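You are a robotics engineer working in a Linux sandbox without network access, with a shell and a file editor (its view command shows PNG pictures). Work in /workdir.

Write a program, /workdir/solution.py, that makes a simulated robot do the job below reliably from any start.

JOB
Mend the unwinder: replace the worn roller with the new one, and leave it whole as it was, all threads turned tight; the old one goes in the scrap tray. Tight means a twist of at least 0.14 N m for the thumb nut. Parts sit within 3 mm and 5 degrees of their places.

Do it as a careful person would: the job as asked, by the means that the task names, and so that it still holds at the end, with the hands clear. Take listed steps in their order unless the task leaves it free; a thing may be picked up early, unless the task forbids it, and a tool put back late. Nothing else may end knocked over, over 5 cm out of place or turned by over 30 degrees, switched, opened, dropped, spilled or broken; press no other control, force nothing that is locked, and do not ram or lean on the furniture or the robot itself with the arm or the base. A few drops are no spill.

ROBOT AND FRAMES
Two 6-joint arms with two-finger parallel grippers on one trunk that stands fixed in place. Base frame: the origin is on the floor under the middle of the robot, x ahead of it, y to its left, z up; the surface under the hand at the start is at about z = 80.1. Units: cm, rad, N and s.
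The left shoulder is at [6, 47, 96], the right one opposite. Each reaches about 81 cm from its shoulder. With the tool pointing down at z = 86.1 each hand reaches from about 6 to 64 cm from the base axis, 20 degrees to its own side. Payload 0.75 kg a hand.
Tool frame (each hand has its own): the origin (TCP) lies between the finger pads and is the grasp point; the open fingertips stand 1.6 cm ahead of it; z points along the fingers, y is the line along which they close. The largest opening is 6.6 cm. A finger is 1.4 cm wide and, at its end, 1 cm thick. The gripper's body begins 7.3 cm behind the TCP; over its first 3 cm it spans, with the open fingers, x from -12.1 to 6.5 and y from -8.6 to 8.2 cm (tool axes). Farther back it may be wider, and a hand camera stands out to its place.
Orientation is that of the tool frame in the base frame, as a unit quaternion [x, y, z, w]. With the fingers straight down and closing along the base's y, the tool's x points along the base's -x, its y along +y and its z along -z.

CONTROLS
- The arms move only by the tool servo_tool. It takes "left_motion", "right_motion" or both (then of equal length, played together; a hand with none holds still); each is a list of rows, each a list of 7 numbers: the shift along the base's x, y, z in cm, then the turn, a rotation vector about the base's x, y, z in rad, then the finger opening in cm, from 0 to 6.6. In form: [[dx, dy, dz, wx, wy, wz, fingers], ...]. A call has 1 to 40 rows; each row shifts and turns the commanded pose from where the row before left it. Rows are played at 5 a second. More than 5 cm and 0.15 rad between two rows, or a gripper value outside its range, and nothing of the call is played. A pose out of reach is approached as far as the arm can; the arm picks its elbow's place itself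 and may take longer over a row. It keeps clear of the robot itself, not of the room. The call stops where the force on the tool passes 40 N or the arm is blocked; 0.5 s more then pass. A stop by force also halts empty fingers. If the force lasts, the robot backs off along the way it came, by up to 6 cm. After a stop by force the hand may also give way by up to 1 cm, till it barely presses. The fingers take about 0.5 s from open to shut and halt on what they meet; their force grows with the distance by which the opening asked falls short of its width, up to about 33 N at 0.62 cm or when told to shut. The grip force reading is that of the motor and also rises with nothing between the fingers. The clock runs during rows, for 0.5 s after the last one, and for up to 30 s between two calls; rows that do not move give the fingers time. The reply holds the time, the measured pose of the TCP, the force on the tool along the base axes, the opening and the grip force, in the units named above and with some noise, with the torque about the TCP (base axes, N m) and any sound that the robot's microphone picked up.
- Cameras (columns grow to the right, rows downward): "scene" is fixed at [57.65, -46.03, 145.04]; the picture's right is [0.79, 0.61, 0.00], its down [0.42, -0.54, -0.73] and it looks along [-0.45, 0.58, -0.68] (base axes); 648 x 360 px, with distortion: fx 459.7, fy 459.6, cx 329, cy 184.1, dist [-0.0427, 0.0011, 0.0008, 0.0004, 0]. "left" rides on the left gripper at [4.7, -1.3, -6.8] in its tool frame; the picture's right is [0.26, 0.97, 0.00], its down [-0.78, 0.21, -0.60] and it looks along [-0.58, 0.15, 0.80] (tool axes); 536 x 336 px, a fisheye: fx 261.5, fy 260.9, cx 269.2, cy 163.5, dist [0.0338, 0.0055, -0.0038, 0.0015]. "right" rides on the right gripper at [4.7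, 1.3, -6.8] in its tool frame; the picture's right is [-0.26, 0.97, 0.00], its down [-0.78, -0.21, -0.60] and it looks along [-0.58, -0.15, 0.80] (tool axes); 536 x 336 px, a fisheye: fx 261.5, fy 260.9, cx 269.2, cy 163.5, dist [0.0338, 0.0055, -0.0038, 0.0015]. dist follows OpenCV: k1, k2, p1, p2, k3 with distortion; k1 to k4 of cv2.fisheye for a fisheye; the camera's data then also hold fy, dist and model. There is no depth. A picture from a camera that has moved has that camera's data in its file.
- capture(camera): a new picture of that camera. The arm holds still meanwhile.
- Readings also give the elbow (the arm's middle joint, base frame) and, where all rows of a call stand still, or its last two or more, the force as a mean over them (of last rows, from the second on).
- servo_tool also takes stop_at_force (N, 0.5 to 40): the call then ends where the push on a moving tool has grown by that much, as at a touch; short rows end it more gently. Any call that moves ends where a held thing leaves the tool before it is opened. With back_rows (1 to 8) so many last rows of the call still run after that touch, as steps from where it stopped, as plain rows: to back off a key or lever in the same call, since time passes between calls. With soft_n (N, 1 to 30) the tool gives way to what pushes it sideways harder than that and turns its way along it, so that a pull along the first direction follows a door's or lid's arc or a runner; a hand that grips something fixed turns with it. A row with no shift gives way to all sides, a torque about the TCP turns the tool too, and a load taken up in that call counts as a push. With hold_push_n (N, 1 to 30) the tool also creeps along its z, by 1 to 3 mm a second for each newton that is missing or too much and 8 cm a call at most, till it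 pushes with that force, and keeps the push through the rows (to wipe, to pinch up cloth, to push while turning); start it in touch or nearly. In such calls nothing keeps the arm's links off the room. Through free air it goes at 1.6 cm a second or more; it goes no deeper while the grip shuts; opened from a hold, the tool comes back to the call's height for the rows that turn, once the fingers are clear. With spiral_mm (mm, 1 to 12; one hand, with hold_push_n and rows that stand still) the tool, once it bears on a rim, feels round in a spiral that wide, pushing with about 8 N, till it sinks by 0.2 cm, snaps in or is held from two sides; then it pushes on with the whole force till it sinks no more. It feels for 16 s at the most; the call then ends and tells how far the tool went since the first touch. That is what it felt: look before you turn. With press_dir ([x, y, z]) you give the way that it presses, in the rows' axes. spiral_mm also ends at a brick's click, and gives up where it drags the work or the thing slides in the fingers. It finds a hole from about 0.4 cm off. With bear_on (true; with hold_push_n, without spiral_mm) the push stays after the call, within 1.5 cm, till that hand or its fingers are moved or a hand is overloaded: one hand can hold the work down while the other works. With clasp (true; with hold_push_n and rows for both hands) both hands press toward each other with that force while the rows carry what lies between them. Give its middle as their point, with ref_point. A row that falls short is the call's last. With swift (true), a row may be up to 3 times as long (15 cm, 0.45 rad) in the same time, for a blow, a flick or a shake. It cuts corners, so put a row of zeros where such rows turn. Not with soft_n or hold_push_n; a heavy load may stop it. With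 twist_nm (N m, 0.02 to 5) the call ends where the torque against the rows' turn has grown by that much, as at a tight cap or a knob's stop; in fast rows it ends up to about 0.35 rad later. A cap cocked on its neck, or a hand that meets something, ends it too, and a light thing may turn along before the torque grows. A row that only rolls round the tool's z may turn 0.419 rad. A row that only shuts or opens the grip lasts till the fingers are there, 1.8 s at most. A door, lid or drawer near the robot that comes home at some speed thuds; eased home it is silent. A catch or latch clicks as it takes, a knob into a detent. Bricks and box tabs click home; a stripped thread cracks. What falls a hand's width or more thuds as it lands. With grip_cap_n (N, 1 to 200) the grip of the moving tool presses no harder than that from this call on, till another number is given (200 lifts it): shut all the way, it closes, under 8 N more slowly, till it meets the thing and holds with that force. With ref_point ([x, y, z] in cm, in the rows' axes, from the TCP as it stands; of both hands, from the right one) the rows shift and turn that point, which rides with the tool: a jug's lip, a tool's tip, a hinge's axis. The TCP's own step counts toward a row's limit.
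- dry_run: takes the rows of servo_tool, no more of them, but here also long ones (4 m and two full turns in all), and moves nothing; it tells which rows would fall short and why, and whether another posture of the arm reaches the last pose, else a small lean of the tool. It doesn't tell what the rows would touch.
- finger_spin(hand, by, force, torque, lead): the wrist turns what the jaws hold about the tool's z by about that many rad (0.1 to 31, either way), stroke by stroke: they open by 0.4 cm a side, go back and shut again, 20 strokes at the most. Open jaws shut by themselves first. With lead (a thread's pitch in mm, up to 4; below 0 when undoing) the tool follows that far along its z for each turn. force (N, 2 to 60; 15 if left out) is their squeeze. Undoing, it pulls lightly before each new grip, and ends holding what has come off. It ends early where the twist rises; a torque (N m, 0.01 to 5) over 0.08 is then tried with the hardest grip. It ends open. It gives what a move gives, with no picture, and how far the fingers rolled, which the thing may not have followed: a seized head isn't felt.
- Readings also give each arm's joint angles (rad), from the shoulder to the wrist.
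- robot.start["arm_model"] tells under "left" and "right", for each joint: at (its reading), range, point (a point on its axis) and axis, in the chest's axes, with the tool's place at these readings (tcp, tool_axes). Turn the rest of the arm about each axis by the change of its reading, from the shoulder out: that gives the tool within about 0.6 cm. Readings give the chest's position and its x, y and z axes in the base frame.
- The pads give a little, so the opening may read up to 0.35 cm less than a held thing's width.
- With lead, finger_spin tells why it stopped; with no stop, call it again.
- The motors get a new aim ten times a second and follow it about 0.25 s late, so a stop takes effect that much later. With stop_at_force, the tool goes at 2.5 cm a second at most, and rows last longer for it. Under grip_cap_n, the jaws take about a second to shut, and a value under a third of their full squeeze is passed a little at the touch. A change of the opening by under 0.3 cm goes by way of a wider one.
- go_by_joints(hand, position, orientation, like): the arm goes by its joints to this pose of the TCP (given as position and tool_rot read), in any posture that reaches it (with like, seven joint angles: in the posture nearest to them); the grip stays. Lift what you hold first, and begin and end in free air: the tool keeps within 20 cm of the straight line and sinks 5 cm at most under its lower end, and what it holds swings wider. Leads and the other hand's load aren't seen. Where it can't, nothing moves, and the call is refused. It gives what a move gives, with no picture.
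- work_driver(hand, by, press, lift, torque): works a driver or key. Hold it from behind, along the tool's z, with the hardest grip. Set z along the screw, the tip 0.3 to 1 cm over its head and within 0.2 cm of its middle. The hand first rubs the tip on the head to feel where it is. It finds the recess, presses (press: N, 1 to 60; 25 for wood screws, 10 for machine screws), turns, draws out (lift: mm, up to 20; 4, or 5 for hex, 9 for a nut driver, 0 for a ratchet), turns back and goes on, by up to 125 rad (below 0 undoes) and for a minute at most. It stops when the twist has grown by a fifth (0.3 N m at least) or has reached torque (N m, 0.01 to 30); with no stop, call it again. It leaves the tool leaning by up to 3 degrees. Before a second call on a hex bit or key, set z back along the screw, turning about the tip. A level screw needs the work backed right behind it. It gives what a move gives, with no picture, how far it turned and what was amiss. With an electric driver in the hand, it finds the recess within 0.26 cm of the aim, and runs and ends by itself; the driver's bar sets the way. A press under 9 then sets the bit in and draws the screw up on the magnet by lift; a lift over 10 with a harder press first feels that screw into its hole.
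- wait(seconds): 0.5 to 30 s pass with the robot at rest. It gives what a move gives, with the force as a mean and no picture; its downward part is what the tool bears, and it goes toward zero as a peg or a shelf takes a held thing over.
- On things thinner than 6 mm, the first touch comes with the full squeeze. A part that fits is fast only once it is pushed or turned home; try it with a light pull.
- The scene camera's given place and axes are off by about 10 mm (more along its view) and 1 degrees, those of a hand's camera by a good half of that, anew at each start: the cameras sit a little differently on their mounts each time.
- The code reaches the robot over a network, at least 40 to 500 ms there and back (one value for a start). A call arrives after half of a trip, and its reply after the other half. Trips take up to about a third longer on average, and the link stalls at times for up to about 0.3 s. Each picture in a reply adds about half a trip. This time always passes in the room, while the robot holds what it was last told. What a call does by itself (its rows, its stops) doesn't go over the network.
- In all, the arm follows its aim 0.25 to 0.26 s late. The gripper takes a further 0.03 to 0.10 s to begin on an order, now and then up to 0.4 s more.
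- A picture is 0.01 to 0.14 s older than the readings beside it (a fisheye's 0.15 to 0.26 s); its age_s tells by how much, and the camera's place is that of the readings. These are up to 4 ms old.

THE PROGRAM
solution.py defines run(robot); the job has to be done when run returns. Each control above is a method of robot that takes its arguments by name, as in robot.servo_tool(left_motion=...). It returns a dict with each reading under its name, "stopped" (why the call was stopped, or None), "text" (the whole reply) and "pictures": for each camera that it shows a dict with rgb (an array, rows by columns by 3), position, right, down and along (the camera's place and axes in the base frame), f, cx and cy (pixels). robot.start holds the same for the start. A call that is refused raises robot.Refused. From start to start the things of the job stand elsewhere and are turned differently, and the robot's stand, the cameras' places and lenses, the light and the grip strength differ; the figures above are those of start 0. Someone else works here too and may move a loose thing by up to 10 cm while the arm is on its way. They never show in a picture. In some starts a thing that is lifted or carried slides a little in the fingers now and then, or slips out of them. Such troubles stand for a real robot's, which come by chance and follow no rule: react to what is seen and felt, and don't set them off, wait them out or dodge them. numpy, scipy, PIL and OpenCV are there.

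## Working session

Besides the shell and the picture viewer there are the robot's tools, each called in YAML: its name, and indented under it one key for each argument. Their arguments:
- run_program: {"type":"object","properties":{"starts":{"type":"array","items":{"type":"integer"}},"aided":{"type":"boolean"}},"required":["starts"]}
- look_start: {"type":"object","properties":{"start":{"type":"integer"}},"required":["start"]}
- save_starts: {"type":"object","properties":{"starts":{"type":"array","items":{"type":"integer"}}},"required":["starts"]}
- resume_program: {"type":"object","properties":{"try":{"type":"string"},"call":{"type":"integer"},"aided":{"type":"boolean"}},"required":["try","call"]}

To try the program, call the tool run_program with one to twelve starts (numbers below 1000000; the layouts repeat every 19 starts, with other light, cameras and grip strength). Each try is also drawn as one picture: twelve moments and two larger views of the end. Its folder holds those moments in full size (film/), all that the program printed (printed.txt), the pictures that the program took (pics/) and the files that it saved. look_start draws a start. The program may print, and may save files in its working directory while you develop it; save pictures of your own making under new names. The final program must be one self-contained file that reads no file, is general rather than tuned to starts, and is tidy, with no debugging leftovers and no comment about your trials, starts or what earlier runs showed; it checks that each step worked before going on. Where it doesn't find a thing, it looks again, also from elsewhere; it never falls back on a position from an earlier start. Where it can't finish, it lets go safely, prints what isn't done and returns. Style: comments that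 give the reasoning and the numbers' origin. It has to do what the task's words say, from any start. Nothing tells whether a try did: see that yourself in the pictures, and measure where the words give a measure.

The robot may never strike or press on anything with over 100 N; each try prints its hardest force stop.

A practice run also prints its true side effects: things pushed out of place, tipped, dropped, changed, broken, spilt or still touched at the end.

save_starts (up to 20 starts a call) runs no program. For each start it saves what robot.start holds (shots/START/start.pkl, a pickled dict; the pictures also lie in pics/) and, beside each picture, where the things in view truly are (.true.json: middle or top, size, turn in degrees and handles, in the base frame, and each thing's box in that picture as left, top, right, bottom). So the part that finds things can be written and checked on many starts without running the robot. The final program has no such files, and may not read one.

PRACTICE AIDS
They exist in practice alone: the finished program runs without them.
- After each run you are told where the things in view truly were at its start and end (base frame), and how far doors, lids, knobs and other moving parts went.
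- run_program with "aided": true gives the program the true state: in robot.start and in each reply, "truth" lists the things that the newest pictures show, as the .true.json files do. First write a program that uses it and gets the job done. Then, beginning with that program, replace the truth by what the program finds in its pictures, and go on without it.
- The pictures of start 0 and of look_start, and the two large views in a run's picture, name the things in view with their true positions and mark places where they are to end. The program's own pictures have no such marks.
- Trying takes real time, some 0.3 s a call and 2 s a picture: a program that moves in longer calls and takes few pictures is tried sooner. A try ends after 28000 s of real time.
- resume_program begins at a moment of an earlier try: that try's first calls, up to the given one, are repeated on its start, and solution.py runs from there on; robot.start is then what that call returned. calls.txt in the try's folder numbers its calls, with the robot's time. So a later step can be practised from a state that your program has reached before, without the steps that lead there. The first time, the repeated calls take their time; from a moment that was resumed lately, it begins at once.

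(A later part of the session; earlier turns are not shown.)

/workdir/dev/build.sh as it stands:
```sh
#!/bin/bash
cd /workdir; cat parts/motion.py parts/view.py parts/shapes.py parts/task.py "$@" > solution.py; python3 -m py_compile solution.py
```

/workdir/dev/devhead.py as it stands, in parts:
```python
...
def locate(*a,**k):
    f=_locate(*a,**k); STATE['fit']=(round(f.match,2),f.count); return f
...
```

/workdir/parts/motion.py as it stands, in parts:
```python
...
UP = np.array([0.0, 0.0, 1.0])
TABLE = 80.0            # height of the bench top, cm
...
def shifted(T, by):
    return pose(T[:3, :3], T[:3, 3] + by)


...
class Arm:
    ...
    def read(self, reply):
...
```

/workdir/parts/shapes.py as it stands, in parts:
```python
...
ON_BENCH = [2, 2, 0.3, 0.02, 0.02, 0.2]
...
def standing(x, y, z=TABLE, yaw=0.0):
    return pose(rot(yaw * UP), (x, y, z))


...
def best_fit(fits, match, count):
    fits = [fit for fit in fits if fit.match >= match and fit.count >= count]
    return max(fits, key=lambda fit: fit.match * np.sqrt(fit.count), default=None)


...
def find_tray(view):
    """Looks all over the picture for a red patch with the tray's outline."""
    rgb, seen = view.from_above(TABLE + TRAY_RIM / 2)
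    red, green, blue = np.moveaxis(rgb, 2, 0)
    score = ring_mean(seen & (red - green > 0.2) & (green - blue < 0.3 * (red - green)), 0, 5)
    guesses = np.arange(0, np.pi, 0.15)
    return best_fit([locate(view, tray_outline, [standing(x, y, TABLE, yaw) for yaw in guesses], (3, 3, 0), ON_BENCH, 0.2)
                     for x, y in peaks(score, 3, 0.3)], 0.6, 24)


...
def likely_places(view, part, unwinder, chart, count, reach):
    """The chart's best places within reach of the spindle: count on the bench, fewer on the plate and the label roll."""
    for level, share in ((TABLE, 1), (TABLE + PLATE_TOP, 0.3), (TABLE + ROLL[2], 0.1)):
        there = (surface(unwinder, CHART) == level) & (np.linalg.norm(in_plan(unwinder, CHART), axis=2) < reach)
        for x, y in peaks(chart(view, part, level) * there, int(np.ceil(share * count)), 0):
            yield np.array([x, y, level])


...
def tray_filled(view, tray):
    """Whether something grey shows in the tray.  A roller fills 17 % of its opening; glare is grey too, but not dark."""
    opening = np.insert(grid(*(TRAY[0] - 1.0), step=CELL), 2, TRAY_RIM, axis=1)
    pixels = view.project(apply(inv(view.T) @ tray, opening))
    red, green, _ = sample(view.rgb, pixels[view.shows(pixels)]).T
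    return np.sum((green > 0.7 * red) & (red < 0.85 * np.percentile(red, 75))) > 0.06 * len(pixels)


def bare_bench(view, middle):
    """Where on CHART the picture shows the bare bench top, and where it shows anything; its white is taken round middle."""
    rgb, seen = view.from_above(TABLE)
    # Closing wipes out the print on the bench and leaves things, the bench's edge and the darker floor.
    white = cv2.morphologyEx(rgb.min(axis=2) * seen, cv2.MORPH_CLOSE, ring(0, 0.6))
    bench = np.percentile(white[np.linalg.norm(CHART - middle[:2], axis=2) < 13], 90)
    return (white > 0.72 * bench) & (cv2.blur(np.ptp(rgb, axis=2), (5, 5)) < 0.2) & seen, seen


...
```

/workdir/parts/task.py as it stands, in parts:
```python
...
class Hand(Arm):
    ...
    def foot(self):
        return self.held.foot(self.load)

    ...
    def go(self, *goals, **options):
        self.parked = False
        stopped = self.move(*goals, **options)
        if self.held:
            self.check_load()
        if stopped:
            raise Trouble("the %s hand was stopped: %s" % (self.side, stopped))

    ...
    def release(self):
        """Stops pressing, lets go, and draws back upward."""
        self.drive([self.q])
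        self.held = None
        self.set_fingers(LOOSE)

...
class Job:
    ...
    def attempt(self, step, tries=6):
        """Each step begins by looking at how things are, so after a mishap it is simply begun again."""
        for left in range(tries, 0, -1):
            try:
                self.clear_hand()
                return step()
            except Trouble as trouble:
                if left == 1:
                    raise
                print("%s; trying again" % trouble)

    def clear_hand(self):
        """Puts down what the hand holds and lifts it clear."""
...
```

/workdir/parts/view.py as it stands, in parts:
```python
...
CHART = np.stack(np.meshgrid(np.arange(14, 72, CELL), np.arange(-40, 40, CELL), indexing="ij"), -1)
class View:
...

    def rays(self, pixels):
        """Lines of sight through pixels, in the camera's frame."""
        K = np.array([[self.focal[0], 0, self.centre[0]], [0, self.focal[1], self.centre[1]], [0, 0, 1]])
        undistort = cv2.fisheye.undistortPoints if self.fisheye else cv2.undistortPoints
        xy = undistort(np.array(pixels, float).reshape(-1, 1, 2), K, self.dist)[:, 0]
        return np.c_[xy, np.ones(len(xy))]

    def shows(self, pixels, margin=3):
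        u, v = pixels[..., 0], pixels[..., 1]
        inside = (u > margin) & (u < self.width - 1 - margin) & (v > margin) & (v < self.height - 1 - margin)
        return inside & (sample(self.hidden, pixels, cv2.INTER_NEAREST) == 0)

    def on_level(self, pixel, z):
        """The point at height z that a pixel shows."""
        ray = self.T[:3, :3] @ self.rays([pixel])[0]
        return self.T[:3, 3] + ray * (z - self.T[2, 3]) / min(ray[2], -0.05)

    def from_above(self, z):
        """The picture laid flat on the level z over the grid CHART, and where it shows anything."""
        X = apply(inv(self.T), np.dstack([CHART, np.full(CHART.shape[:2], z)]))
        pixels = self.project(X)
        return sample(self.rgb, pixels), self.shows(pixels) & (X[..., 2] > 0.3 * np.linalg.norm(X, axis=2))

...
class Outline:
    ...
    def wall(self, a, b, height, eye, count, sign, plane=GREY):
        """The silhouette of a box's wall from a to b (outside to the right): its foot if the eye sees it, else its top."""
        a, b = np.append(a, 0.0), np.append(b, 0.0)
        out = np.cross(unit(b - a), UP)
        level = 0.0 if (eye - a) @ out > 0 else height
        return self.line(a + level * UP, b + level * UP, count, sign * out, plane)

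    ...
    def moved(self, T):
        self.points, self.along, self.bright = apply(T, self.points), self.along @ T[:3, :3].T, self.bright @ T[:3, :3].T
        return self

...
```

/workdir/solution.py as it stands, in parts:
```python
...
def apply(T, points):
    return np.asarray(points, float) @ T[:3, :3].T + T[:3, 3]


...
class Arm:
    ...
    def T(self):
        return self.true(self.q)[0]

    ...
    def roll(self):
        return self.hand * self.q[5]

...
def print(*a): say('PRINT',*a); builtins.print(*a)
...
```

```bash
cd /workdir; sed -n 391,760p parts/task.py
```

```text
            hand.sight()
        return hand

    def choose(self, cost):
        """Puts to work the hand with the least cost, given as a lean; changing hands counts for a little."""
        if self.hand and self.hand.held:
            return self.use(self.hand)
        return self.use(min(self.hands, key=lambda hand: cost(hand) - 0.05 * (hand is self.hand)))

    def spindle(self, height):
        return np.r_[self.poses[UNWINDER][:2, 3], TABLE + height]

    def visit(self, hand=None):
        """Brings a hand over the spindle, by default the one that stands best to it, and gives its picture."""
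        for self.poses[UNWINDER] in self.leads(UNWINDER, find_unwinder):
            try:
                if hand:
                    self.use(hand)
                else:
                    self.choose(lambda hand: hand.stretch(hand.over(self.spindle(NUT_LOOSE))) / 40)
                self.hand.spread(AJAR)
                self.hand.travel(self.hand.vantage(self.hand.spindle(0) + self.hand.outward(self.hand.spindle(0))))
                view = self.hand.sight()
            except Unseen:
                continue
            self.poses[UNWINDER] = self.hand.unwinder
            return view
        raise Trouble("the unwinder wasn't found")

    def spot(self, thing, cost):
        """Finds a thing with the camera of the hand whose cost at its place is least; gives the picture."""
        finders = [find_tray] if thing is SCRAP_TRAY else [
            partial(find, part=thing, unwinder=self.poses[UNWINDER]) for find in (find_standing, find_lying)]
        for find in finders:
            for T in self.leads(thing, find):
                for _ in range(3):      # till it is in the middle of the picture
                    view = self.choose(lambda hand: cost(hand, T[:3, 3])).look_at(T[:3, 3], HOVER + 2)
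                    fit = find(view)
                    if not fit:
                        break
                    off, T = np.linalg.norm((fit.T - T)[:2, 3]), fit.T
                    if off < 5:
                        self.poses[thing] = T
                        return view
        raise Trouble("the %s wasn't found" % thing.name)

    def free_spot(self, hands):
        """A bare place beside the unwinder; the first of these hands that sees a roomy one is put to work."""
        offers = []
        for hand in hands:
            middle = apply(self.use(hand).unwinder, np.r_[PLATE.mean(0), 0])
            view = hand.look_at(middle - 7 * hand.outward(middle), HIGH)
            # At a steep lean the gripper's body is low too.
            boxes = [(self.poses[thing], corners) for thing, corners in ((UNWINDER, PLATE), (SCRAP_TRAY, TRAY))
                     if thing in self.poses and hand.lean > STEEP]
            offers.append(bare_place(view, hand.unwinder, hand.shoulder, boxes))
            if offers[-1][1] >= ROOMY:
                break
        (place, room), hand = max(zip(offers, hands), key=lambda offer: offer[0][1])
        if room < 2.5:
            raise Trouble("there is no bare place on the bench")
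        self.use(hand)
        return place

    # Moving parts

    def pick_up(self, part, goal):
        """Takes a loose part; if it stands, then so that it can be carried upright to goal."""
        view = self.spot(part, lambda hand, place: hand.lean_for(part, np.r_[place[:2], TABLE], goal))
        hand, T = self.hand, self.poses[part]
        T, lean, swing = hand.stance(part, T, goal, room_beside(view, part, T, hand.unwinder))
        hand.spread(AJAR)
        hand.go(hand.round_part(part, shifted(T, (CLEAR - part.foot(T)[2]) * UP), lean, swing))
        for above in (part.bite + 2.0, 0.0):
            hand.settle(hand.round_part(part, shifted(T, above * UP), lean, swing), 0.15, 0.2)
            fit = part.near(hand.look(), T, (0.8, 0.8, 0))
            if fit.match < 0.5:
                raise Trouble("the %s isn't where it was" % part.name)
            T = fit.T
        hand.settle(hand.round_part(part, T, lean, swing), 0.12)
        hand.take(part, T)
        hand.lift_load()

    def fetch(self, part):
        """Takes a part for the spindle.  One that lies, or stands far off, is first stood beside the unwinder."""
        for _ in range(3):
            self.clear_hand()
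            self.pick_up(part, self.spindle(STUD_TIP))
            if self.hand.lean < STEEP:
                return
        if self.hand.lean > LEANS[1]:
            raise Trouble("the %s can't be stood up" % part.name)

    def pull_off(self, part, height, goal):
        """Takes a part, whose top is at this height, off the spindle so that it can be carried upright to goal."""
        hand, seat = self.hand, height - part.height
        self.visit(hand)
        lean = hand.lean_for(part, hand.spindle(seat), goal)
        hand.go(hand.round_part(part, part.on(hand.spindle(CLEAR - TABLE)), lean))
        # The last look is from just above: farther down the fingers hide too much of the unwinder.
        for above in (1.5, 0.3):
            hand.settle(hand.round_part(part, part.on(hand.spindle(seat + part.bite + above)), lean), 0.15, 0.2)
            hand.sight()
        self.poses[part] = part.on(hand.spindle(seat))
        hand.settle(hand.round_part(part, self.poses[part], lean), 0.1)
        hand.take(part, self.poses[part])
        if part is NUT:
            self.try_lift()
        hand.lift_load()

    def try_lift(self):
        """The unwinder is light enough to come along with a nut that still holds, so a small lift comes first."""
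        hand = self.hand
        angles, level = hand.q, hand.T[2, 3]
        hand.rise(level + 0.9)
        with suppress(Unseen):
            hand.sight()
            if hand.T[2, 3] > level + 0.4:
                return
        hand.drive([angles])
        hand.release()
        hand.levelled = False
        raise Trouble("the nut still holds on the thread")

    def hold_over(self, foot):
        """Brings the load to just above the height of the tray's rim over a place, and gives the picture."""
        hand = self.hand
        hand.go(hand.carrying(np.r_[foot[:2], CLEAR], 1.0))
        hand.look()
        hand.go(hand.carrying(np.r_[foot[:2], TABLE + TRAY_RIM + 0.8], 1.0), step=1.0)
        return hand.look()

    def lower(self, foot):
        """Stands the load on the place foot.  Aimed 0.6 cm deeper, the soft arm presses with some 3 N."""
        hand, part = self.hand, self.hand.held
        self.poses[part] = part.on(foot)
        hand.go(hand.carrying(foot + UP, 1.0), step=1.0)
        hand.go(hand.carrying(foot - 0.6 * UP, 1.0), step=0.4)
        if hand.foot[2] > foot[2] + 0.8:
            hand.look()
        if hand.foot[2] > foot[2] + 0.8:
            raise Trouble("something is in the way of the %s" % part.name)
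        hand.release()
        hand.rise(HOVER)

    def put_down(self, foot):
        self.hold_over(foot)
        self.lower(foot)

    def put_in_tray(self):
        for _ in range(3):
            self.spot(SCRAP_TRAY, None)
            tray = on_bench(self.poses[SCRAP_TRAY])
            if locate(self.hold_over(tray[:3, 3]), tray_outline, [tray], (0.8, 0.8, 0), KNOWN, 0.2).match > 0.55:
                return self.lower(apply(tray, TRAY_FLOOR * UP))
            self.hand.lift_load()
        raise Trouble("the scrap tray isn't under the hand")

    def put_on(self, height):
        """Lowers the load over the stud until its top is at this height."""
        hand, part = self.hand, self.hand.held
        seat = height - part.height
        hand.travel(hand.carrying(hand.spindle(CLEAR - TABLE)))
        hand.sight()
        for _ in range(4):
            for _ in range(4):
                hand.settle(hand.carrying(hand.spindle(STUD_TIP + 0.45)))
                hand.sight()
                if np.linalg.norm((apply(hand.load, -part.height * UP) - hand.spindle(0))[:2]) < 0.08:
                    break
            # A load that comes to rest on the tip is slid to the middle under light pressure.
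            entered = max(seat, ROLLER_SEATED - 0.6)
            for _ in range(3):
                hand.go(hand.carrying(hand.spindle(entered - 0.4)), step=0.3)
                hand.sight()
                if hand.foot[2] - TABLE < entered + 0.3:
                    break
            else:
                hand.lift_load(TABLE + STUD_TIP + 0.6)
                continue
            if entered > seat:
                hand.go(hand.carrying(hand.spindle(seat - 0.5)), step=0.5)
            hand.release()
            hand.rise(HOVER)
            return
        raise Trouble("the %s doesn't go onto the spindle" % part.name)

    # Turning the nut

    def line_up(self):
        """Puts the open fingers round the nut, with the tool's axis on the spindle's; gives the nut's height."""
        hand = self.hand
        for _ in range(4):
            height = hand.nut_height(hand.sight())
            if height is None:
                raise Trouble("the nut isn't on the stud")
            place = hand.spindle(STROKE_TIPS + TIPS)
            goal = hand.over(place, hand.least_lean(place, stretch=59.8))
            if hand.T[2, 3] > place[2] + 2.5:
                hand.settle(shifted(goal, 1.8 * UP), 0.15, 0.3)
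                continue
            far = np.linalg.norm(difference(hand.T, goal)[:3]) > 0.6
            hand.settle(goal, 0.08)
            if not far:
                break
        return height

    def grip_nut(self, way, grip):
        """Winds the wrist back for a stroke, way being +1 to do the nut up, and shuts the fingers."""
        hand = self.hand
        hand.send(hand.finger_rows(LOOSE) + hand.roll_rows(-way * STROKE / 2 - hand.roll) + hand.finger_rows(LOOSE, 2)
                  + hand.finger_rows(0.0), grip_cap_n=grip)
        hand.check_grip(NUT)

    def leave_nut(self):
        hand = self.hand
        hand.send(hand.finger_rows(LOOSE) + hand.roll_rows(-hand.roll) + hand.finger_rows(LOOSE, 2))

    def stroke(self, way, grip=200, **options):
        """Turns the nut by one stroke; tells whether the twist ended it."""
        self.grip_nut(way, grip)
        stopped = self.hand.send(self.hand.roll_rows(way * STROKE) + self.hand.finger_rows(0.0, 2), **options)
        self.leave_nut()
        return stopped

    def undo(self):
        """Turns the nut back until it rests on the stud's plain tip; gives its height there."""
        height = self.line_up()
        for _ in range(12):
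            self.stroke(-1)
            self.stroke(-1)
            # The pitch is 1 mm, so two strokes raise it by 0.11 cm as long as the thread holds.
            before, height = height, self.line_up()
            if height > NUT_LOOSE - 0.2 and height - before < 0.05:
                return height
        raise Trouble("the nut doesn't come undone")

    def run_down(self):
        """Spins the nut down to its seat with a light grip, which can't hurt a thread that has begun askew."""
        height = self.line_up()
        for _ in range(14):
            if height < NUT_TIGHT + 0.06:
                return
            stopped = any(self.stroke(+1, 10, twist_nm=0.1) for _ in range(2))
            height = self.line_up()
            if stopped and height < NUT_TIGHT + 0.15:
                return
            if stopped:
                self.stroke(-1)
        raise Trouble("the nut doesn't run down the thread")

    def tighten(self):
        """Turns the nut on in small steps until it takes TWIST.

        From its seat on, the nut's twist grows to about 0.28 N m in 0.5 rad, and then it stops dead.
        Weak fingers may slip over its lobes before TWIST, so as long a turn against over 0.2 N m counts too."""
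        hand = self.hand
        for _ in range(5):
            hand.send(hand.roll_rows(0.2, 0.05) + hand.finger_rows(LOOSE, 2))
            friction = hand.twist(6)
            self.grip_nut(+1, 200)
            twist, strained, tight = 0.0, 0.0, False
            while hand.roll < STROKE / 2 and not tight:
                step = 0.06 if twist > 0.15 else 0.12       # at the stop, 0.06 rad adds 0.15 N m
                if hand.send(hand.roll_rows(step, 0.05) + hand.finger_rows(0.0, 2)):
                    break
                twist = hand.twist(1) - friction
                if twist > 0.15:
                    twist = hand.twist(5) - friction
                strained += step * (twist > 0.2)
                tight = twist > TWIST or strained > 0.5
            self.leave_nut()
            height = self.line_up()
            if tight and height < NUT_TIGHT + 0.12:
                return
        raise Trouble("the nut doesn't get tight")

    # The steps

    def nut_off(self):
        view = self.visit()
        if NUT in self.poses and self.hand.nut_height(view) is None:
            return
        height = self.undo()
        self.clear_hand()
        place = self.free_spot(sorted(self.hands, key=lambda hand: hand is not self.hand))
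        self.pull_off(NUT, height, place)
        self.put_down(place)

    def worn_to_tray(self):
        def cost(hand, tray):
            return hand.lean_for(WORN, self.spindle(ROLLER_SEATED - WORN.height), np.r_[tray[:2], TABLE])

        for _ in range(3):
            view = self.spot(SCRAP_TRAY, cost)
            tray = on_bench(self.poses[SCRAP_TRAY])
            if WORN in self.poses and tray_filled(view, tray):
                return
            if WORN not in self.poses or self.hand.seated(self.visit(self.hand), WORN):
                self.pull_off(WORN, ROLLER_SEATED, tray[:3, 3])
            else:
                self.pick_up(WORN, tray[:3, 3])
            self.put_in_tray()
        raise Trouble("the worn roller isn't in the tray")

    def new_on(self):
        for _ in range(3):
            view = self.visit(self.hand)
            if self.hand.seated(view, NEW):
                return
            self.fetch(NEW)
            self.put_on(ROLLER_SEATED)
        raise Trouble("the new roller isn't seated")

    def nut_on(self):
        view = self.visit(self.hand)
        if self.hand.nut_height(view) is None:
            self.fetch(NUT)
            self.put_on(NUT_LOOSE)
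        self.visit()
        self.run_down()
        self.tighten()

    def inspect(self):
        """A last look with the fingers clear: the nut is home on the new roller, and the worn one is in the tray."""
        view = self.visit(self.hand)
        height = self.hand.nut_height(view)
        if height is None or height > NUT_TIGHT + 0.2:
            raise Trouble("the nut isn't home")
        if not right_colour(view, NEW, standing(*self.hand.spindle(ROLLER_SEATED))):
            raise Trouble("the new roller doesn't show under the nut")
        self.worn_to_tray()

    def retire(self):
        """Leaves the hands empty and clear.  A load with no better place is lowered where it is."""
        hand = self.hand
        with suppress(Trouble):
            self.clear_hand()
        if hand and hand.held:
            with suppress(Trouble):
                hand.go(shifted(hand.T, (TABLE - hand.foot[2]) * UP), step=0.4, stop_at_force=15)
            hand.release()
        with suppress(Trouble):
            self.clear_hand()
            for hand in self.hands:
                hand.park()


def run(robot):
    job = Job(robot)
    steps = [(job.nut_off, "taking the thumb nut off"), (job.worn_to_tray, "putting the worn roller in the scrap tray"),
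             (job.new_on, "fitting the new roller"), (job.nut_on, "doing the thumb nut up tight"),
             (job.inspect, "the last check")]
    try:
        while steps:
            job.attempt(steps[0][0])
            steps.pop(0)
        print("Done: the new roller is on, the nut is tight and the worn roller is in the tray.")
    except (Trouble, robot.Refused) as trouble:
        print("Giving up, as %s. Not done: %s." % (trouble, "; ".join(words for _, words in steps)))
    job.retire()
```

```bash
cd /workdir; cat dev/devhead.py; cat dev/o.sh dev/sum.sh; ls runs | tail -15; ls runs/030_start149
```

```text
# ======================= dev harness =======================
import pickle, time, functools, traceback, builtins
np.set_printoptions(precision=2,suppress=True,linewidth=220)
LOG=[]; OUT=open('out.txt','w'); STATE={'truth':{},'n':0,'t':0,'depth':0}
def say(*a): builtins.print(' '*STATE['depth']+' '.join(str(x) for x in a),file=OUT,flush=True)
def print(*a): say('PRINT',*a); builtins.print(*a)
def truth(name): return STATE['truth'].get(name)
def note(r):
    for t in r.get('truth',[]):
        if 'centre' in t:
            o=STATE['truth'].get(t['name']); job=STATE.get('job'); held=job and job.hand and job.hand.held
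            if o and np.linalg.norm(np.subtract(o['centre'],t['centre']))>1.0 and not (held and held.name in t['name']): say('   ** moved',t['name'],o['centre'],'->',t['centre'],'tilt',t.get('tilt'),'call',STATE['n'])
            STATE['truth'][t['name']]=t
class Spy:
    def __init__(s,r):
        s.r=r; s.start=dict(r.start); s.Refused=r.Refused; note(r.start); s.start['pictures']=dict(s.start.get('pictures',{}))
        for c in ('left','right'):
            if c not in s.start['pictures']: s.start['pictures'][c]=r.capture(camera=c)['pictures'][c]
    def __getattr__(s,k):
        def f(**kw):
            if k=='servo_tool' and STATE.get('drop'): maybe_drop(kw)
            try: r=getattr(s.r,k)(**kw)
            except s.Refused as e: say('   !! refused',k,str(e)[:150]); raise
            STATE['n']+=1; STATE['last']=r; STATE['t']=r.get('t',STATE['t']); note(r)
            if r.get('stopped'): say('   !! call',STATE['n'],'stopped:',r['stopped'][:150])
            for l in r.get('text','').split('\n'):
                if 'sound' in l.lower() or 'heard' in l.lower(): say('   !! call',STATE['n'],l[:150])
            if k=='capture' and kw['camera']=='scene': LOG.append(dict(n=STATE['n'],pic=r['pictures']['scene'],side='scene',truth=dict(STATE['truth'])))
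            return r
        return f
def maybe_drop(kw):
    job=STATE['job']; h=job.hand; d=STATE['drop'][0]
    if not h or not h.held or h.held.name!=d[0]: return
    rows=kw.get(h.side+'_motion')
    if not rows or len(rows)<9: return
    if d[1]>0: d[1]-=1; return
    i=int(1+d[2]*(len(rows)-6))
    for r in rows[i:i+3]: r[6]=3.6
    say('   !! DROP',d,'row',i,'of',len(rows)); STATE['drop'].pop(0)
def tr(name):
    t=truth(name); return t and (t['centre'],t['yaw'],t['tilt'])
def wrap_method(cls,name,before=None,after=None):
    f=getattr(cls,name)
    def g(self,*a,**k):
        if before: before(self,*a,**k)
        STATE['depth']+=bool(before)
        try: r=f(self,*a,**k)
        finally: STATE['depth']-=bool(before)
        if after: after(self,r,*a,**k)
        return r
    setattr(cls,name,g)
def _look(self,v):
    LOG.append(dict(n=STATE['n'],pic=STATE['last']['pictures'][self.side],side=self.side,T=self.T,q=self.q,opening=self.opening,mount=self.mount,held=self.held and self.held.name,grasp=self.grasp,unw=self.unwinder,truth=dict(STATE['truth']),hidden=v.hidden))
    if self.held: say('look',len(LOG)-1,'grasp',self.grasp[:3,3],'lean',round(self.lean,3),'fit',STATE['fit'],'true',tr('thumb nut' if self.held is NUT else self.held.name))
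wrap_method(Hand,'look',after=_look)
_locate=locate
def locate(*a,**k):
    f=_locate(*a,**k); STATE['fit']=(round(f.match,2),f.count); return f
def _sight(h,v):
    s=''
    if h.held: s=f'foot {apply(h.load,-h.held.height*UP)-h.spindle(0)}'
    say('sight',len(LOG)-1,'n',STATE['n'],h.side[0],STATE['fit'],h.unwinder[:2,3],'tilt',np.degrees(h.tilt[:2]).round(1),'lift',round(h.lift,2),'tcp',h.T[:3,3]-h.spindle(0),'st',round(h.stretch(h.T),1),s)
wrap_method(Hand,'sight',after=_sight)
wrap_method(Hand,'on_spindle',after=lambda h,r,v,p,*a: say(' on_spindle',p.name,r and round(r,2),STATE['fit'],tr('thumb nut' if p is NUT else p.name)))
wrap_method(Hand,'check_grip',after=lambda h,r,p: p is NUT and abs(h.roll)>1 or say('grip',p.name,h.opening))
_settle=Hand.settle
def settle(h,goal,*a,**k):
    n=STATE['n']; _settle(h,goal,*a,**k); m=difference(h.T,goal)
    if STATE['n']-n>8: say('settle calls',STATE['n']-n,'miss',m[:3],np.degrees(m[3:]))
Hand.settle=settle
def short(x):
    return x.name if isinstance(x,(Part,Thing)) else x.side if isinstance(x,Hand) else '' if callable(x) or isinstance(x,list) else x
for name in [n for n in vars(Job) if callable(vars(Job)[n]) and n not in ('__init__','attempt','use','stroke','line_up','switch','choose','spindle','leads','wide_views','grip_nut','leave_nut','clear_hand')]:
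    wrap_method(Job,name,before=lambda j,*a,name=name,**k: say('>',name,*[short(x) for x in a],'n',STATE['n'],'t',STATE['t']))
wrap_method(Job,'__init__',after=lambda j,r,*a: STATE.update(job=j))
def tname(p): return 'thumb nut' if p is NUT else p.name
wrap_method(Job,'spot',after=lambda j,r,p,c: say(' spotted',len(LOG)-1,j.hand.side[0],j.poses[p][:3,3],tr(tname(p))))
wrap_method(Job,'free_spot',after=lambda j,r,h: say(' free',len(LOG)-1,j.hand.side[0],r-j.hand.spindle(0)))
def wrap_fn(name,after):
    f=globals()[name]
    def g(*a,**k):
        r=f(*a,**k); after(r,*a,**k); return r
    globals()[name]=g
wrap_fn('bare_place',lambda r,*a: say(' bare',len(LOG)-1,r))
wrap_fn('tray_filled',lambda r,*a: say(' filled',len(LOG)-1,r))
wrap_method(Hand,'stance',after=lambda h,r,p,*a: say(' stance',h.side[0],p.name,'lean',round(r[1],2),'swing',round(r[2],2),'up',is_upright(r[0]),'axis',round(np.degrees(heading(r[0][:3,2])))))
wrap_method(Job,'hold_over',after=lambda j,r,f: say(' over',f))
wrap_method(Job,'lower',before=lambda j,f: say('lastfit',STATE['fit']))
wrap_method(Hand,'twist',after=lambda h,r,n: n>1 and say(' twist',round(r,3),'roll',round(h.roll,2),tr('thumb nut')))
_stroke=Job.stroke
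def stroke(j,*a,**k):
    STATE['stroke']=True
    try: return _stroke(j,*a,**k)
    finally: STATE['stroke']=False
Job.stroke=stroke
def dump(): pickle.dump(LOG,open('log.pkl','wb'))
_run=run
def run(robot):
    try: main(Spy(robot))
    except Exception: say(traceback.format_exc())
    say('END',STATE['n'],STATE['t'],{k:tr(k) for k in ('thumb nut','new roller','worn roller','scrap tray','unwinder')})
    dump()
main=_run
#!/bin/bash
# o.sh run [grep -v pattern]
sed 's/\([^ ]\)  */\1 /g; s/\[ /[/g; s/ \]/]/g' /workdir/runs/$1/out.txt | grep -Ev "${2:-^$}" | cut -c1-210
#!/bin/bash
# anomalies of a run set: sum.sh 026
cd /workdir
for d in runs/$1_*; do r=${d##*/}; o=$(dev/o.sh $r)
 echo -n "${r##*start}: sightmin $(echo "$o" | grep ' sight ' | grep -o '([01]\.[0-9]*, [0-9]*)' | tr -d '(),' | sort -n | head -1)"
 echo -n " spindle_min $(echo "$o" | grep -E 'on_spindle (nut|new roller|worn roller) [0-9]' | grep -o '([01]\.[0-9]*, [0-9]*)' | tr -d '(),' | sort -n | head -1| cut -d' ' -f1)"
 echo -n " none_max $(echo "$o" | grep -E 'on_spindle .* None' | grep -o '([01]\.[0-9]*, [0-9]*)' | tr -d '(),' | sort -n | tail -1| cut -d' ' -f1)"
 echo -n " put_on $(echo "$o" | awk '/> put_on/{f=1;n=0;next} f&&/^ *> /{printf "%d ",n;f=0} f&&/ sight /{n++}')"
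 echo -n " tw $(echo "$o" | sed -n '/> tighten/,/> inspect/p' | grep twist | awk '{printf "%s ", $2}')"
 echo " final $(echo "$o" | sed -n '/> inspect/,$p' | grep 'on_spindle' | awk '{print $3}')"
 echo "$o" | grep -E 'moved|PRINT|!!|Traceback' | grep -v 'Done:' | grep -v 'torque grew' | sed 's/^ */     /' | cut -c1-140
done
029_start140
029_start141
029_start143
030_start144
030_start145
030_start146
030_start147
030_start148
030_start149
030_start150
030_start151
030_start152
030_start153
030_start154
030_start155
calls.txt
film
film.png
log.pkl
out.txt
pics
printed.txt
solution.py
```

```bash
cd /workdir; dev/o.sh 030_start149 | head -70
```

```text
> nut_off n 0 t 0
 > visit n 0 t 0
  sight 1 n 6 r (0.93, 165) [44.21 -3.78] tilt [0.1 -1.1] lift 0.29 tcp [-2.02 1.16 17.14] st 57.9 
  sight 2 n 9 r (0.87, 121) [44.24 -3.76] tilt [0. -1.] lift 0.24 tcp [-0.88 -0.4 12.3] st 58.0 
 > undo n 9 t 27.2
  sight 3 n 10 r (0.87, 123) [44.26 -3.78] tilt [0.1 -1.] lift 0.24 tcp [-0.89 -0.39 12.3] st 58.0 
   on_spindle nut 7.49 (0.82, 66) ([44.2, -3.3, 86.8], -90.0, 0)
  sight 4 n 12 r (0.89, 118) [44.3 -3.76] tilt [-0.1 -0.9] lift 0.06 tcp [-0.1 0. 9.88] st 59.7 
   on_spindle nut 7.48 (0.8, 66) ([44.2, -3.3, 86.8], -90.0, 0)
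  settle calls 13 miss [0.02 -0. -0.08] [0.07 0.22 -0.14]
  sight 5 n 26 r (0.86, 109) [44.3 -3.78] tilt [-0.1 -0.9] lift 0.1 tcp [-0.03 0.02 8.27] st 59.3 
   on_spindle nut 7.49 (0.73, 66) ([44.2, -3.3, 86.8], -90.0, 0)
  sight 6 n 33 r (0.89, 101) [44.33 -3.76] tilt [-0.1 -0.9] lift 0.13 tcp [0.02 0.01 8.25] st 59.2 
   on_spindle nut 7.6 (0.68, 66) ([44.2, -3.3, 86.9], -65.0, 0)
  sight 7 n 40 r (0.91, 106) [44.32 -3.79] tilt [-0.2 -0.9] lift 0.19 tcp [0.13 0.15 8.98] st 59.3 
   on_spindle nut 7.71 (0.77, 66) ([44.2, -3.3, 87.0], -36.0, 0)
  sight 8 n 46 r (0.86, 103) [44.36 -3.78] tilt [-0.1 -0.9] lift 0.13 tcp [-0.07 -0.01 8.09] st 59.2 
   on_spindle nut 7.73 (0.7, 66) ([44.2, -3.3, 87.0], -36.0, 0)
  sight 9 n 53 r (0.88, 103) [44.31 -3.78] tilt [-0.1 -0.9] lift 0.14 tcp [0.07 0.04 8.27] st 59.2 
   on_spindle nut 7.86 (0.73, 66) ([44.2, -3.3, 87.1], -7.0, 0)
  sight 10 n 60 r (0.89, 102) [44.31 -3.78] tilt [-0.1 -0.9] lift 0.15 tcp [0.06 -0. 8.29] st 59.2 
   on_spindle nut 7.95 (0.71, 66) ([44.2, -3.3, 87.2], 23.0, 0)
  sight 11 n 67 r (0.89, 102) [44.46 -3.74] tilt [-0.1 -0.9] lift 0.15 tcp [-0.04 -0.01 8.59] st 59.2 
   on_spindle nut 8.06 (0.71, 66) ([44.4, -3.3, 87.3], 51.0, 0)
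  settle calls 12 miss [-0. 0.01 0.01] [0.05 0.05 0.05]
  sight 12 n 86 r (0.85, 102) [44.47 -3.75] tilt [-0. -0.9] lift 0.15 tcp [-0.05 0.01 8.] st 59.4 
   on_spindle nut 8.13 (0.69, 64) ([44.4, -3.3, 87.4], 80.0, 0)
  settle calls 16 miss [0.14 0. 0.38] [0.3 -0.4 -0.18]
  sight 13 n 109 r (0.84, 103) [44.57 -3.85] tilt [0. -0.9] lift 0.15 tcp [-0.03 0.1 8.26] st 59.4 
   on_spindle nut 8.15 (0.69, 62) ([44.5, -3.4, 87.4], 85.0, 0)
 > free_spot n 119 t 201.4
   bare 14 (array([42.8, -10.8, 80.]), np.float64(3.622154055254967))
  sight 15 n 126 l (0.92, 154) [44.12 -3.48] tilt [2.2 0.5] lift -0.06 tcp [-2.46 7.25 16.92] st 57.6 
   bare 16 (array([42. , 14.4, 80.]), np.float64(5.5))
  free 16 l [-2.12 17.88 0.]
 > pull_off nut 8.15046287079204 [42. 14.4 80.] n 129 t 226.5
  > visit left n 129 t 226.5
   sight 17 n 132 l (0.88, 133) [44.29 -3.42] tilt [2. 0.6] lift -0.1 tcp [-2.56 2.39 12.19] st 58.0 
  sight 18 n 134 l (0.97, 75) [44.45 -3.38] tilt [1.8 0.5] lift -0.15 tcp [-0.33 0.16 11.06] st 58.8 
  sight 19 n 136 l (0.97, 80) [44.45 -3.37] tilt [1.7 0.5] lift -0.22 tcp [-0.22 0.16 9.79] st 58.5 
  grip nut 2.66
  look 20 grasp [-0.08 0. 0.68] lean 0.292 fit (0.9, 50) true ([44.5, -3.3, 87.4], 83.0, 0)
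  > try_lift n 141 t 242.6
   look 21 grasp [-0.09 0.01 0.69] lean 0.286 fit (0.94, 50) true ([44.4, -3.3, 87.8], 83.0, 0)
   sight 21 n 143 l (0.92, 79) [44.44 -3.34] tilt [1.7 0.6] lift -0.21 tcp [-0.23 0.24 8.98] st 58.3 foot [-0.04 0. 6.95]
PRINT the nut still holds on the thread; trying again
> nut_off n 148 t 253.6
 > visit n 148 t 253.6
  sight 22 n 152 r (0.87, 121) [44.51 -3.82] tilt [-0. -0.9] lift 0.22 tcp [-0.68 -0.39 12.52] st 58.2 
  on_spindle nut 8.13 (0.8, 66) ([44.5, -3.4, 87.4], 83.0, 0)
 > undo n 152 t 267.8
  sight 23 n 153 r (0.86, 121) [44.51 -3.82] tilt [-0. -0.8] lift 0.23 tcp [-0.68 -0.38 12.53] st 58.2 
   on_spindle nut 8.14 (0.82, 66) ([44.5, -3.4, 87.4], 83.0, 0)
  sight 24 n 155 r (0.89, 113) [44.52 -3.84] tilt [-0. -0.8] lift 0.13 tcp [0.06 0.01 9.6] st 59.8 
   on_spindle nut 8.13 (0.76, 66) ([44.5, -3.4, 87.4], 83.0, 0)
  settle calls 11 miss [-0.01 0.06 0.04] [0.15 0.06 0.07]
  sight 25 n 167 r (0.83, 110) [44.57 -3.84] tilt [-0. -0.9] lift 0.11 tcp [-0.03 -0.07 8.08] st 59.3 
   on_spindle nut 8.13 (0.67, 66) ([44.5, -3.4, 87.4], 83.0, 0)
  sight 26 n 174 r (0.88, 103) [44.51 -3.85] tilt [-0.1 -0.9] lift 0.14 tcp [0.09 0.05 8.74] st 59.4 
   on_spindle nut 8.13 (0.71, 66) ([44.5, -3.4, 87.4], 114.0, 0)
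  settle calls 16 miss [-0.01 -0.07 0.02] [-0.07 0.14 0.01]
  sight 27 n 191 r (0.84, 102) [44.53 -3.8] tilt [-0. -0.9] lift 0.21 tcp [-0.01 0.02 8.2] st 59.4 
   on_spindle nut 8.09 (0.7, 64) ([44.5, -3.4, 87.4], 114.0, 0)
 > free_spot n 193 t 316.8
   bare 28 (array([44.2, -11.6, 80.]), np.float64(3.82099463490856))
  sight 29 n 200 l (0.93, 156) [44.09 -3.5] tilt [2.1 0.6] lift -0.11 tcp [-2.23 7.28 17.19] st 57.6 
   bare 30 (array([42.4, 14.4, 80.]), np.float64(5.5))
  free 30 l [-1.69 17.9 0.]
 > pull_off nut 8.089602787188198 [42.4 14.4 80.] n 203 t 340.6
  > visit left n 203 t 340.6
```

View /workdir/runs/030_start149/film.png

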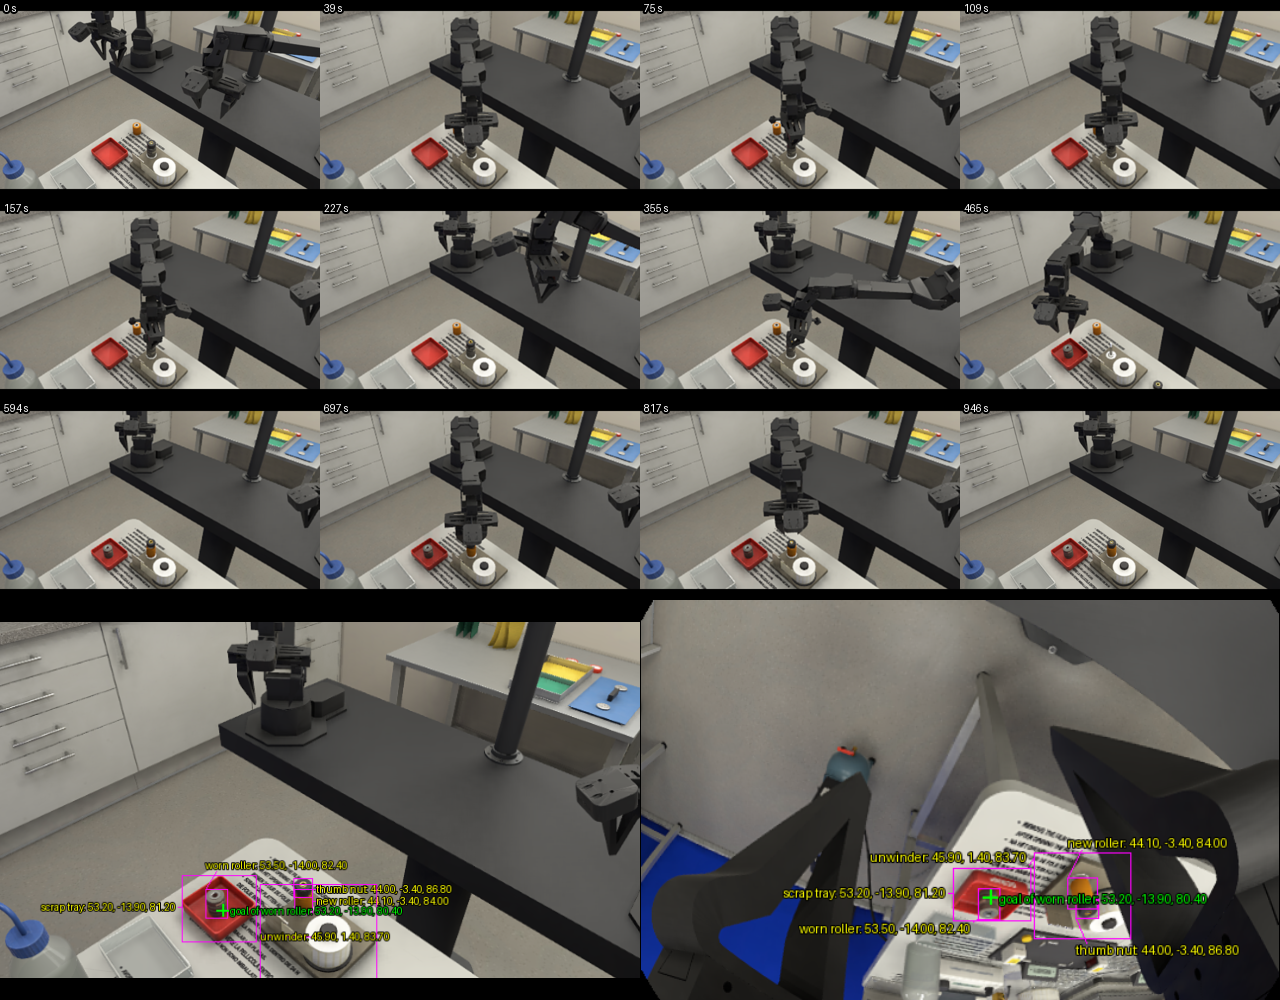

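```bash
cd /workdir; python3 - <<'EOF'
p='parts/motion.py'; s=open(p).read()
doc='''"""Mends the unwinder: thumb nut off, worn roller into the scrap tray, new roller on, nut on and tight.

The arms are soft and their readings are off by several degrees, far more than the nut's fit on
its stud allows.  So a hand works by its own camera: the outline of its fingers tells where the
camera sits, and the outline of the unwinder tells where the hand is and how it is tilted.
Each step begins by looking at how things are and ends with a check, so that it can be begun
again after a part was moved or has slipped.
"""

'''
if not s.startswith('"""'): open(p,'w').write(doc+s)

p='parts/task.py'; s=open(p).read()
s=s.replace('''        hand = self.hand
        with suppress(Trouble):
            self.clear_hand()
        if hand and hand.held:
            with suppress(Trouble):
                hand.go(shifted(hand.T, (TABLE - hand.foot[2]) * UP), step=0.4, stop_at_force=15)
            hand.release()
        with suppress(Trouble):
''','''        hand, mishaps = self.hand, (Trouble, self.robot.Refused)
        with suppress(*mishaps):
            self.clear_hand()
        if hand and hand.held:
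            with suppress(*mishaps):
                hand.go(shifted(hand.T, (TABLE - hand.foot[2]) * UP), step=0.4, stop_at_force=15)
            hand.release()
        with suppress(*mishaps):
''')
s=s.replace('''    except (Trouble, robot.Refused) as trouble:
        print("Giving up, as %s. Not done: %s." % (trouble, "; ".join(words for _, words in steps)))
''','''    except Exception as trouble:        # whatever it was, the hands still have to let go safely
        print("Giving up (%s). Not done: %s." % (trouble, "; ".join(words for _, words in steps)))
''')
s=s.replace('''        """Each step begins by looking at how things are, so after a mishap it is simply begun again."""''','''        """Does a step; after a mishap it is simply begun again."""''')
s=s.replace('''        """Stops pressing, lets go, and draws back upward."""''','''        """Stops pressing and lets go."""''')
open(p,'w').write(s)
EOF
dev/build.sh
python3 - <<'EOF'
import ast,re,collections
src=open('/workdir/solution.py').read(); t=ast.parse(src)
uses=collections.Counter()
for n in ast.walk(t):
    if isinstance(n,ast.Name) and isinstance(n.ctx,ast.Load): uses[n.id]+=1
    if isinstance(n,ast.Attribute) and isinstance(n.ctx,ast.Load): uses[n.attr]+=1
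defs=[]
for n in ast.walk(t):
    if isinstance(n,(ast.FunctionDef,ast.ClassDef)): defs.append((n.name,n.lineno))
    if isinstance(n,ast.Name) and isinstance(n.ctx,ast.Store): defs.append((n.id,n.lineno))
    if isinstance(n,ast.Attribute) and isinstance(n.ctx,ast.Store): defs.append((n.attr,n.lineno))
    if isinstance(n,(ast.Import,ast.ImportFrom)): defs+= [(a.asname or a.name,n.lineno) for a in n.names]
print([d for d in defs if not uses[d[0]] and d[0] not in ('__init__','_','run')])
# unused args / locals per function
for f in ast.walk(t):
    if isinstance(f,ast.FunctionDef):
        loads={n.id for n in ast.walk(f) if isinstance(n,ast.Name) and isinstance(n.ctx,ast.Load)}
        for a in f.args.args:
            if a.arg not in loads and a.arg!='self': print('arg',f.name,a.arg)
        for n in ast.walk(f):
            if isinstance(n,ast.Name) and isinstance(n.ctx,ast.Store) and n.id not in loads and n.id!='_': print('local',f.name,n.id)
print([ (i+1,len(l)) for i,l in enumerate(src.split('\n')) if len(l)>120])
print(re.findall(r'.*(?:open\(|truth|pickle|trial|start \d).*',src))
EOF
```

```text
[('on_level', 337)]
[(407, 123), (422, 121), (738, 122), (787, 121), (837, 121), (845, 124)]
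[]
```

```bash
cd /workdir; python3 - <<'EOF'
p='parts/view.py'; s=open(p).read()
a=s.index('    def rays(self, pixels):'); b=s.index('    def shows(')
s=s[:a]+s[b:]
a=s.index('    def on_level(self'); b=s.index('    def from_above(')
s=s[:a]+s[b:]
s=s.replace('''"""The silhouette of a box's wall from a to b (outside to the right): its foot if the eye sees it, else its top."""''','''"""The silhouette of a box's wall from a to b (outside to the right): its foot if seen, else its top."""''')
s=s.replace('''        self.points, self.along, self.bright = apply(T, self.points), self.along @ T[:3, :3].T, self.bright @ T[:3, :3].T
''','''        self.points = apply(T, self.points)
        self.along, self.bright = self.along @ T[:3, :3].T, self.bright @ T[:3, :3].T
''')
open(p,'w').write(s)
p='parts/shapes.py'; s=open(p).read()
s=s.replace('''    guesses = np.arange(0, np.pi, 0.15)
    return best_fit([locate(view, tray_outline, [standing(x, y, TABLE, yaw) for yaw in guesses], (3, 3, 0), ON_BENCH, 0.2)
''','''    yaws = np.arange(0, np.pi, 0.15)
    return best_fit([locate(view, tray_outline, [standing(x, y, TABLE, yaw) for yaw in yaws], (3, 3, 0), ON_BENCH, 0.2)
''')
s=s.replace('''"""The chart's best places within reach of the spindle: count on the bench, fewer on the plate and the label roll."""''','''"""The chart's best places within reach of the spindle: count on the bench, fewer on the plate and the roll."""''')
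s=s.replace('''"""Whether something grey shows in the tray.  A roller fills 17 % of its opening; glare is grey too, but not dark."""''','''"""Whether something grey shows in the tray.  A roller fills 17 % of it; glare is grey too, but not dark."""''')
s=s.replace('''"""Where on CHART the picture shows the bare bench top, and where it shows anything; its white is taken round middle."""''','''"""Where on CHART the picture shows bare bench, and where it shows anything; the white is taken round middle."""''')
open(p,'w').write(s)
EOF
grep -n "\.rays\|on_level" parts/*.py dev/devhead.py; dev/build.sh; awk 'length>120' solution.py | wc -l; wc -l solution.py; cp solution.py dev/final_v1.py
```

```text
0
1620 solution.py
```

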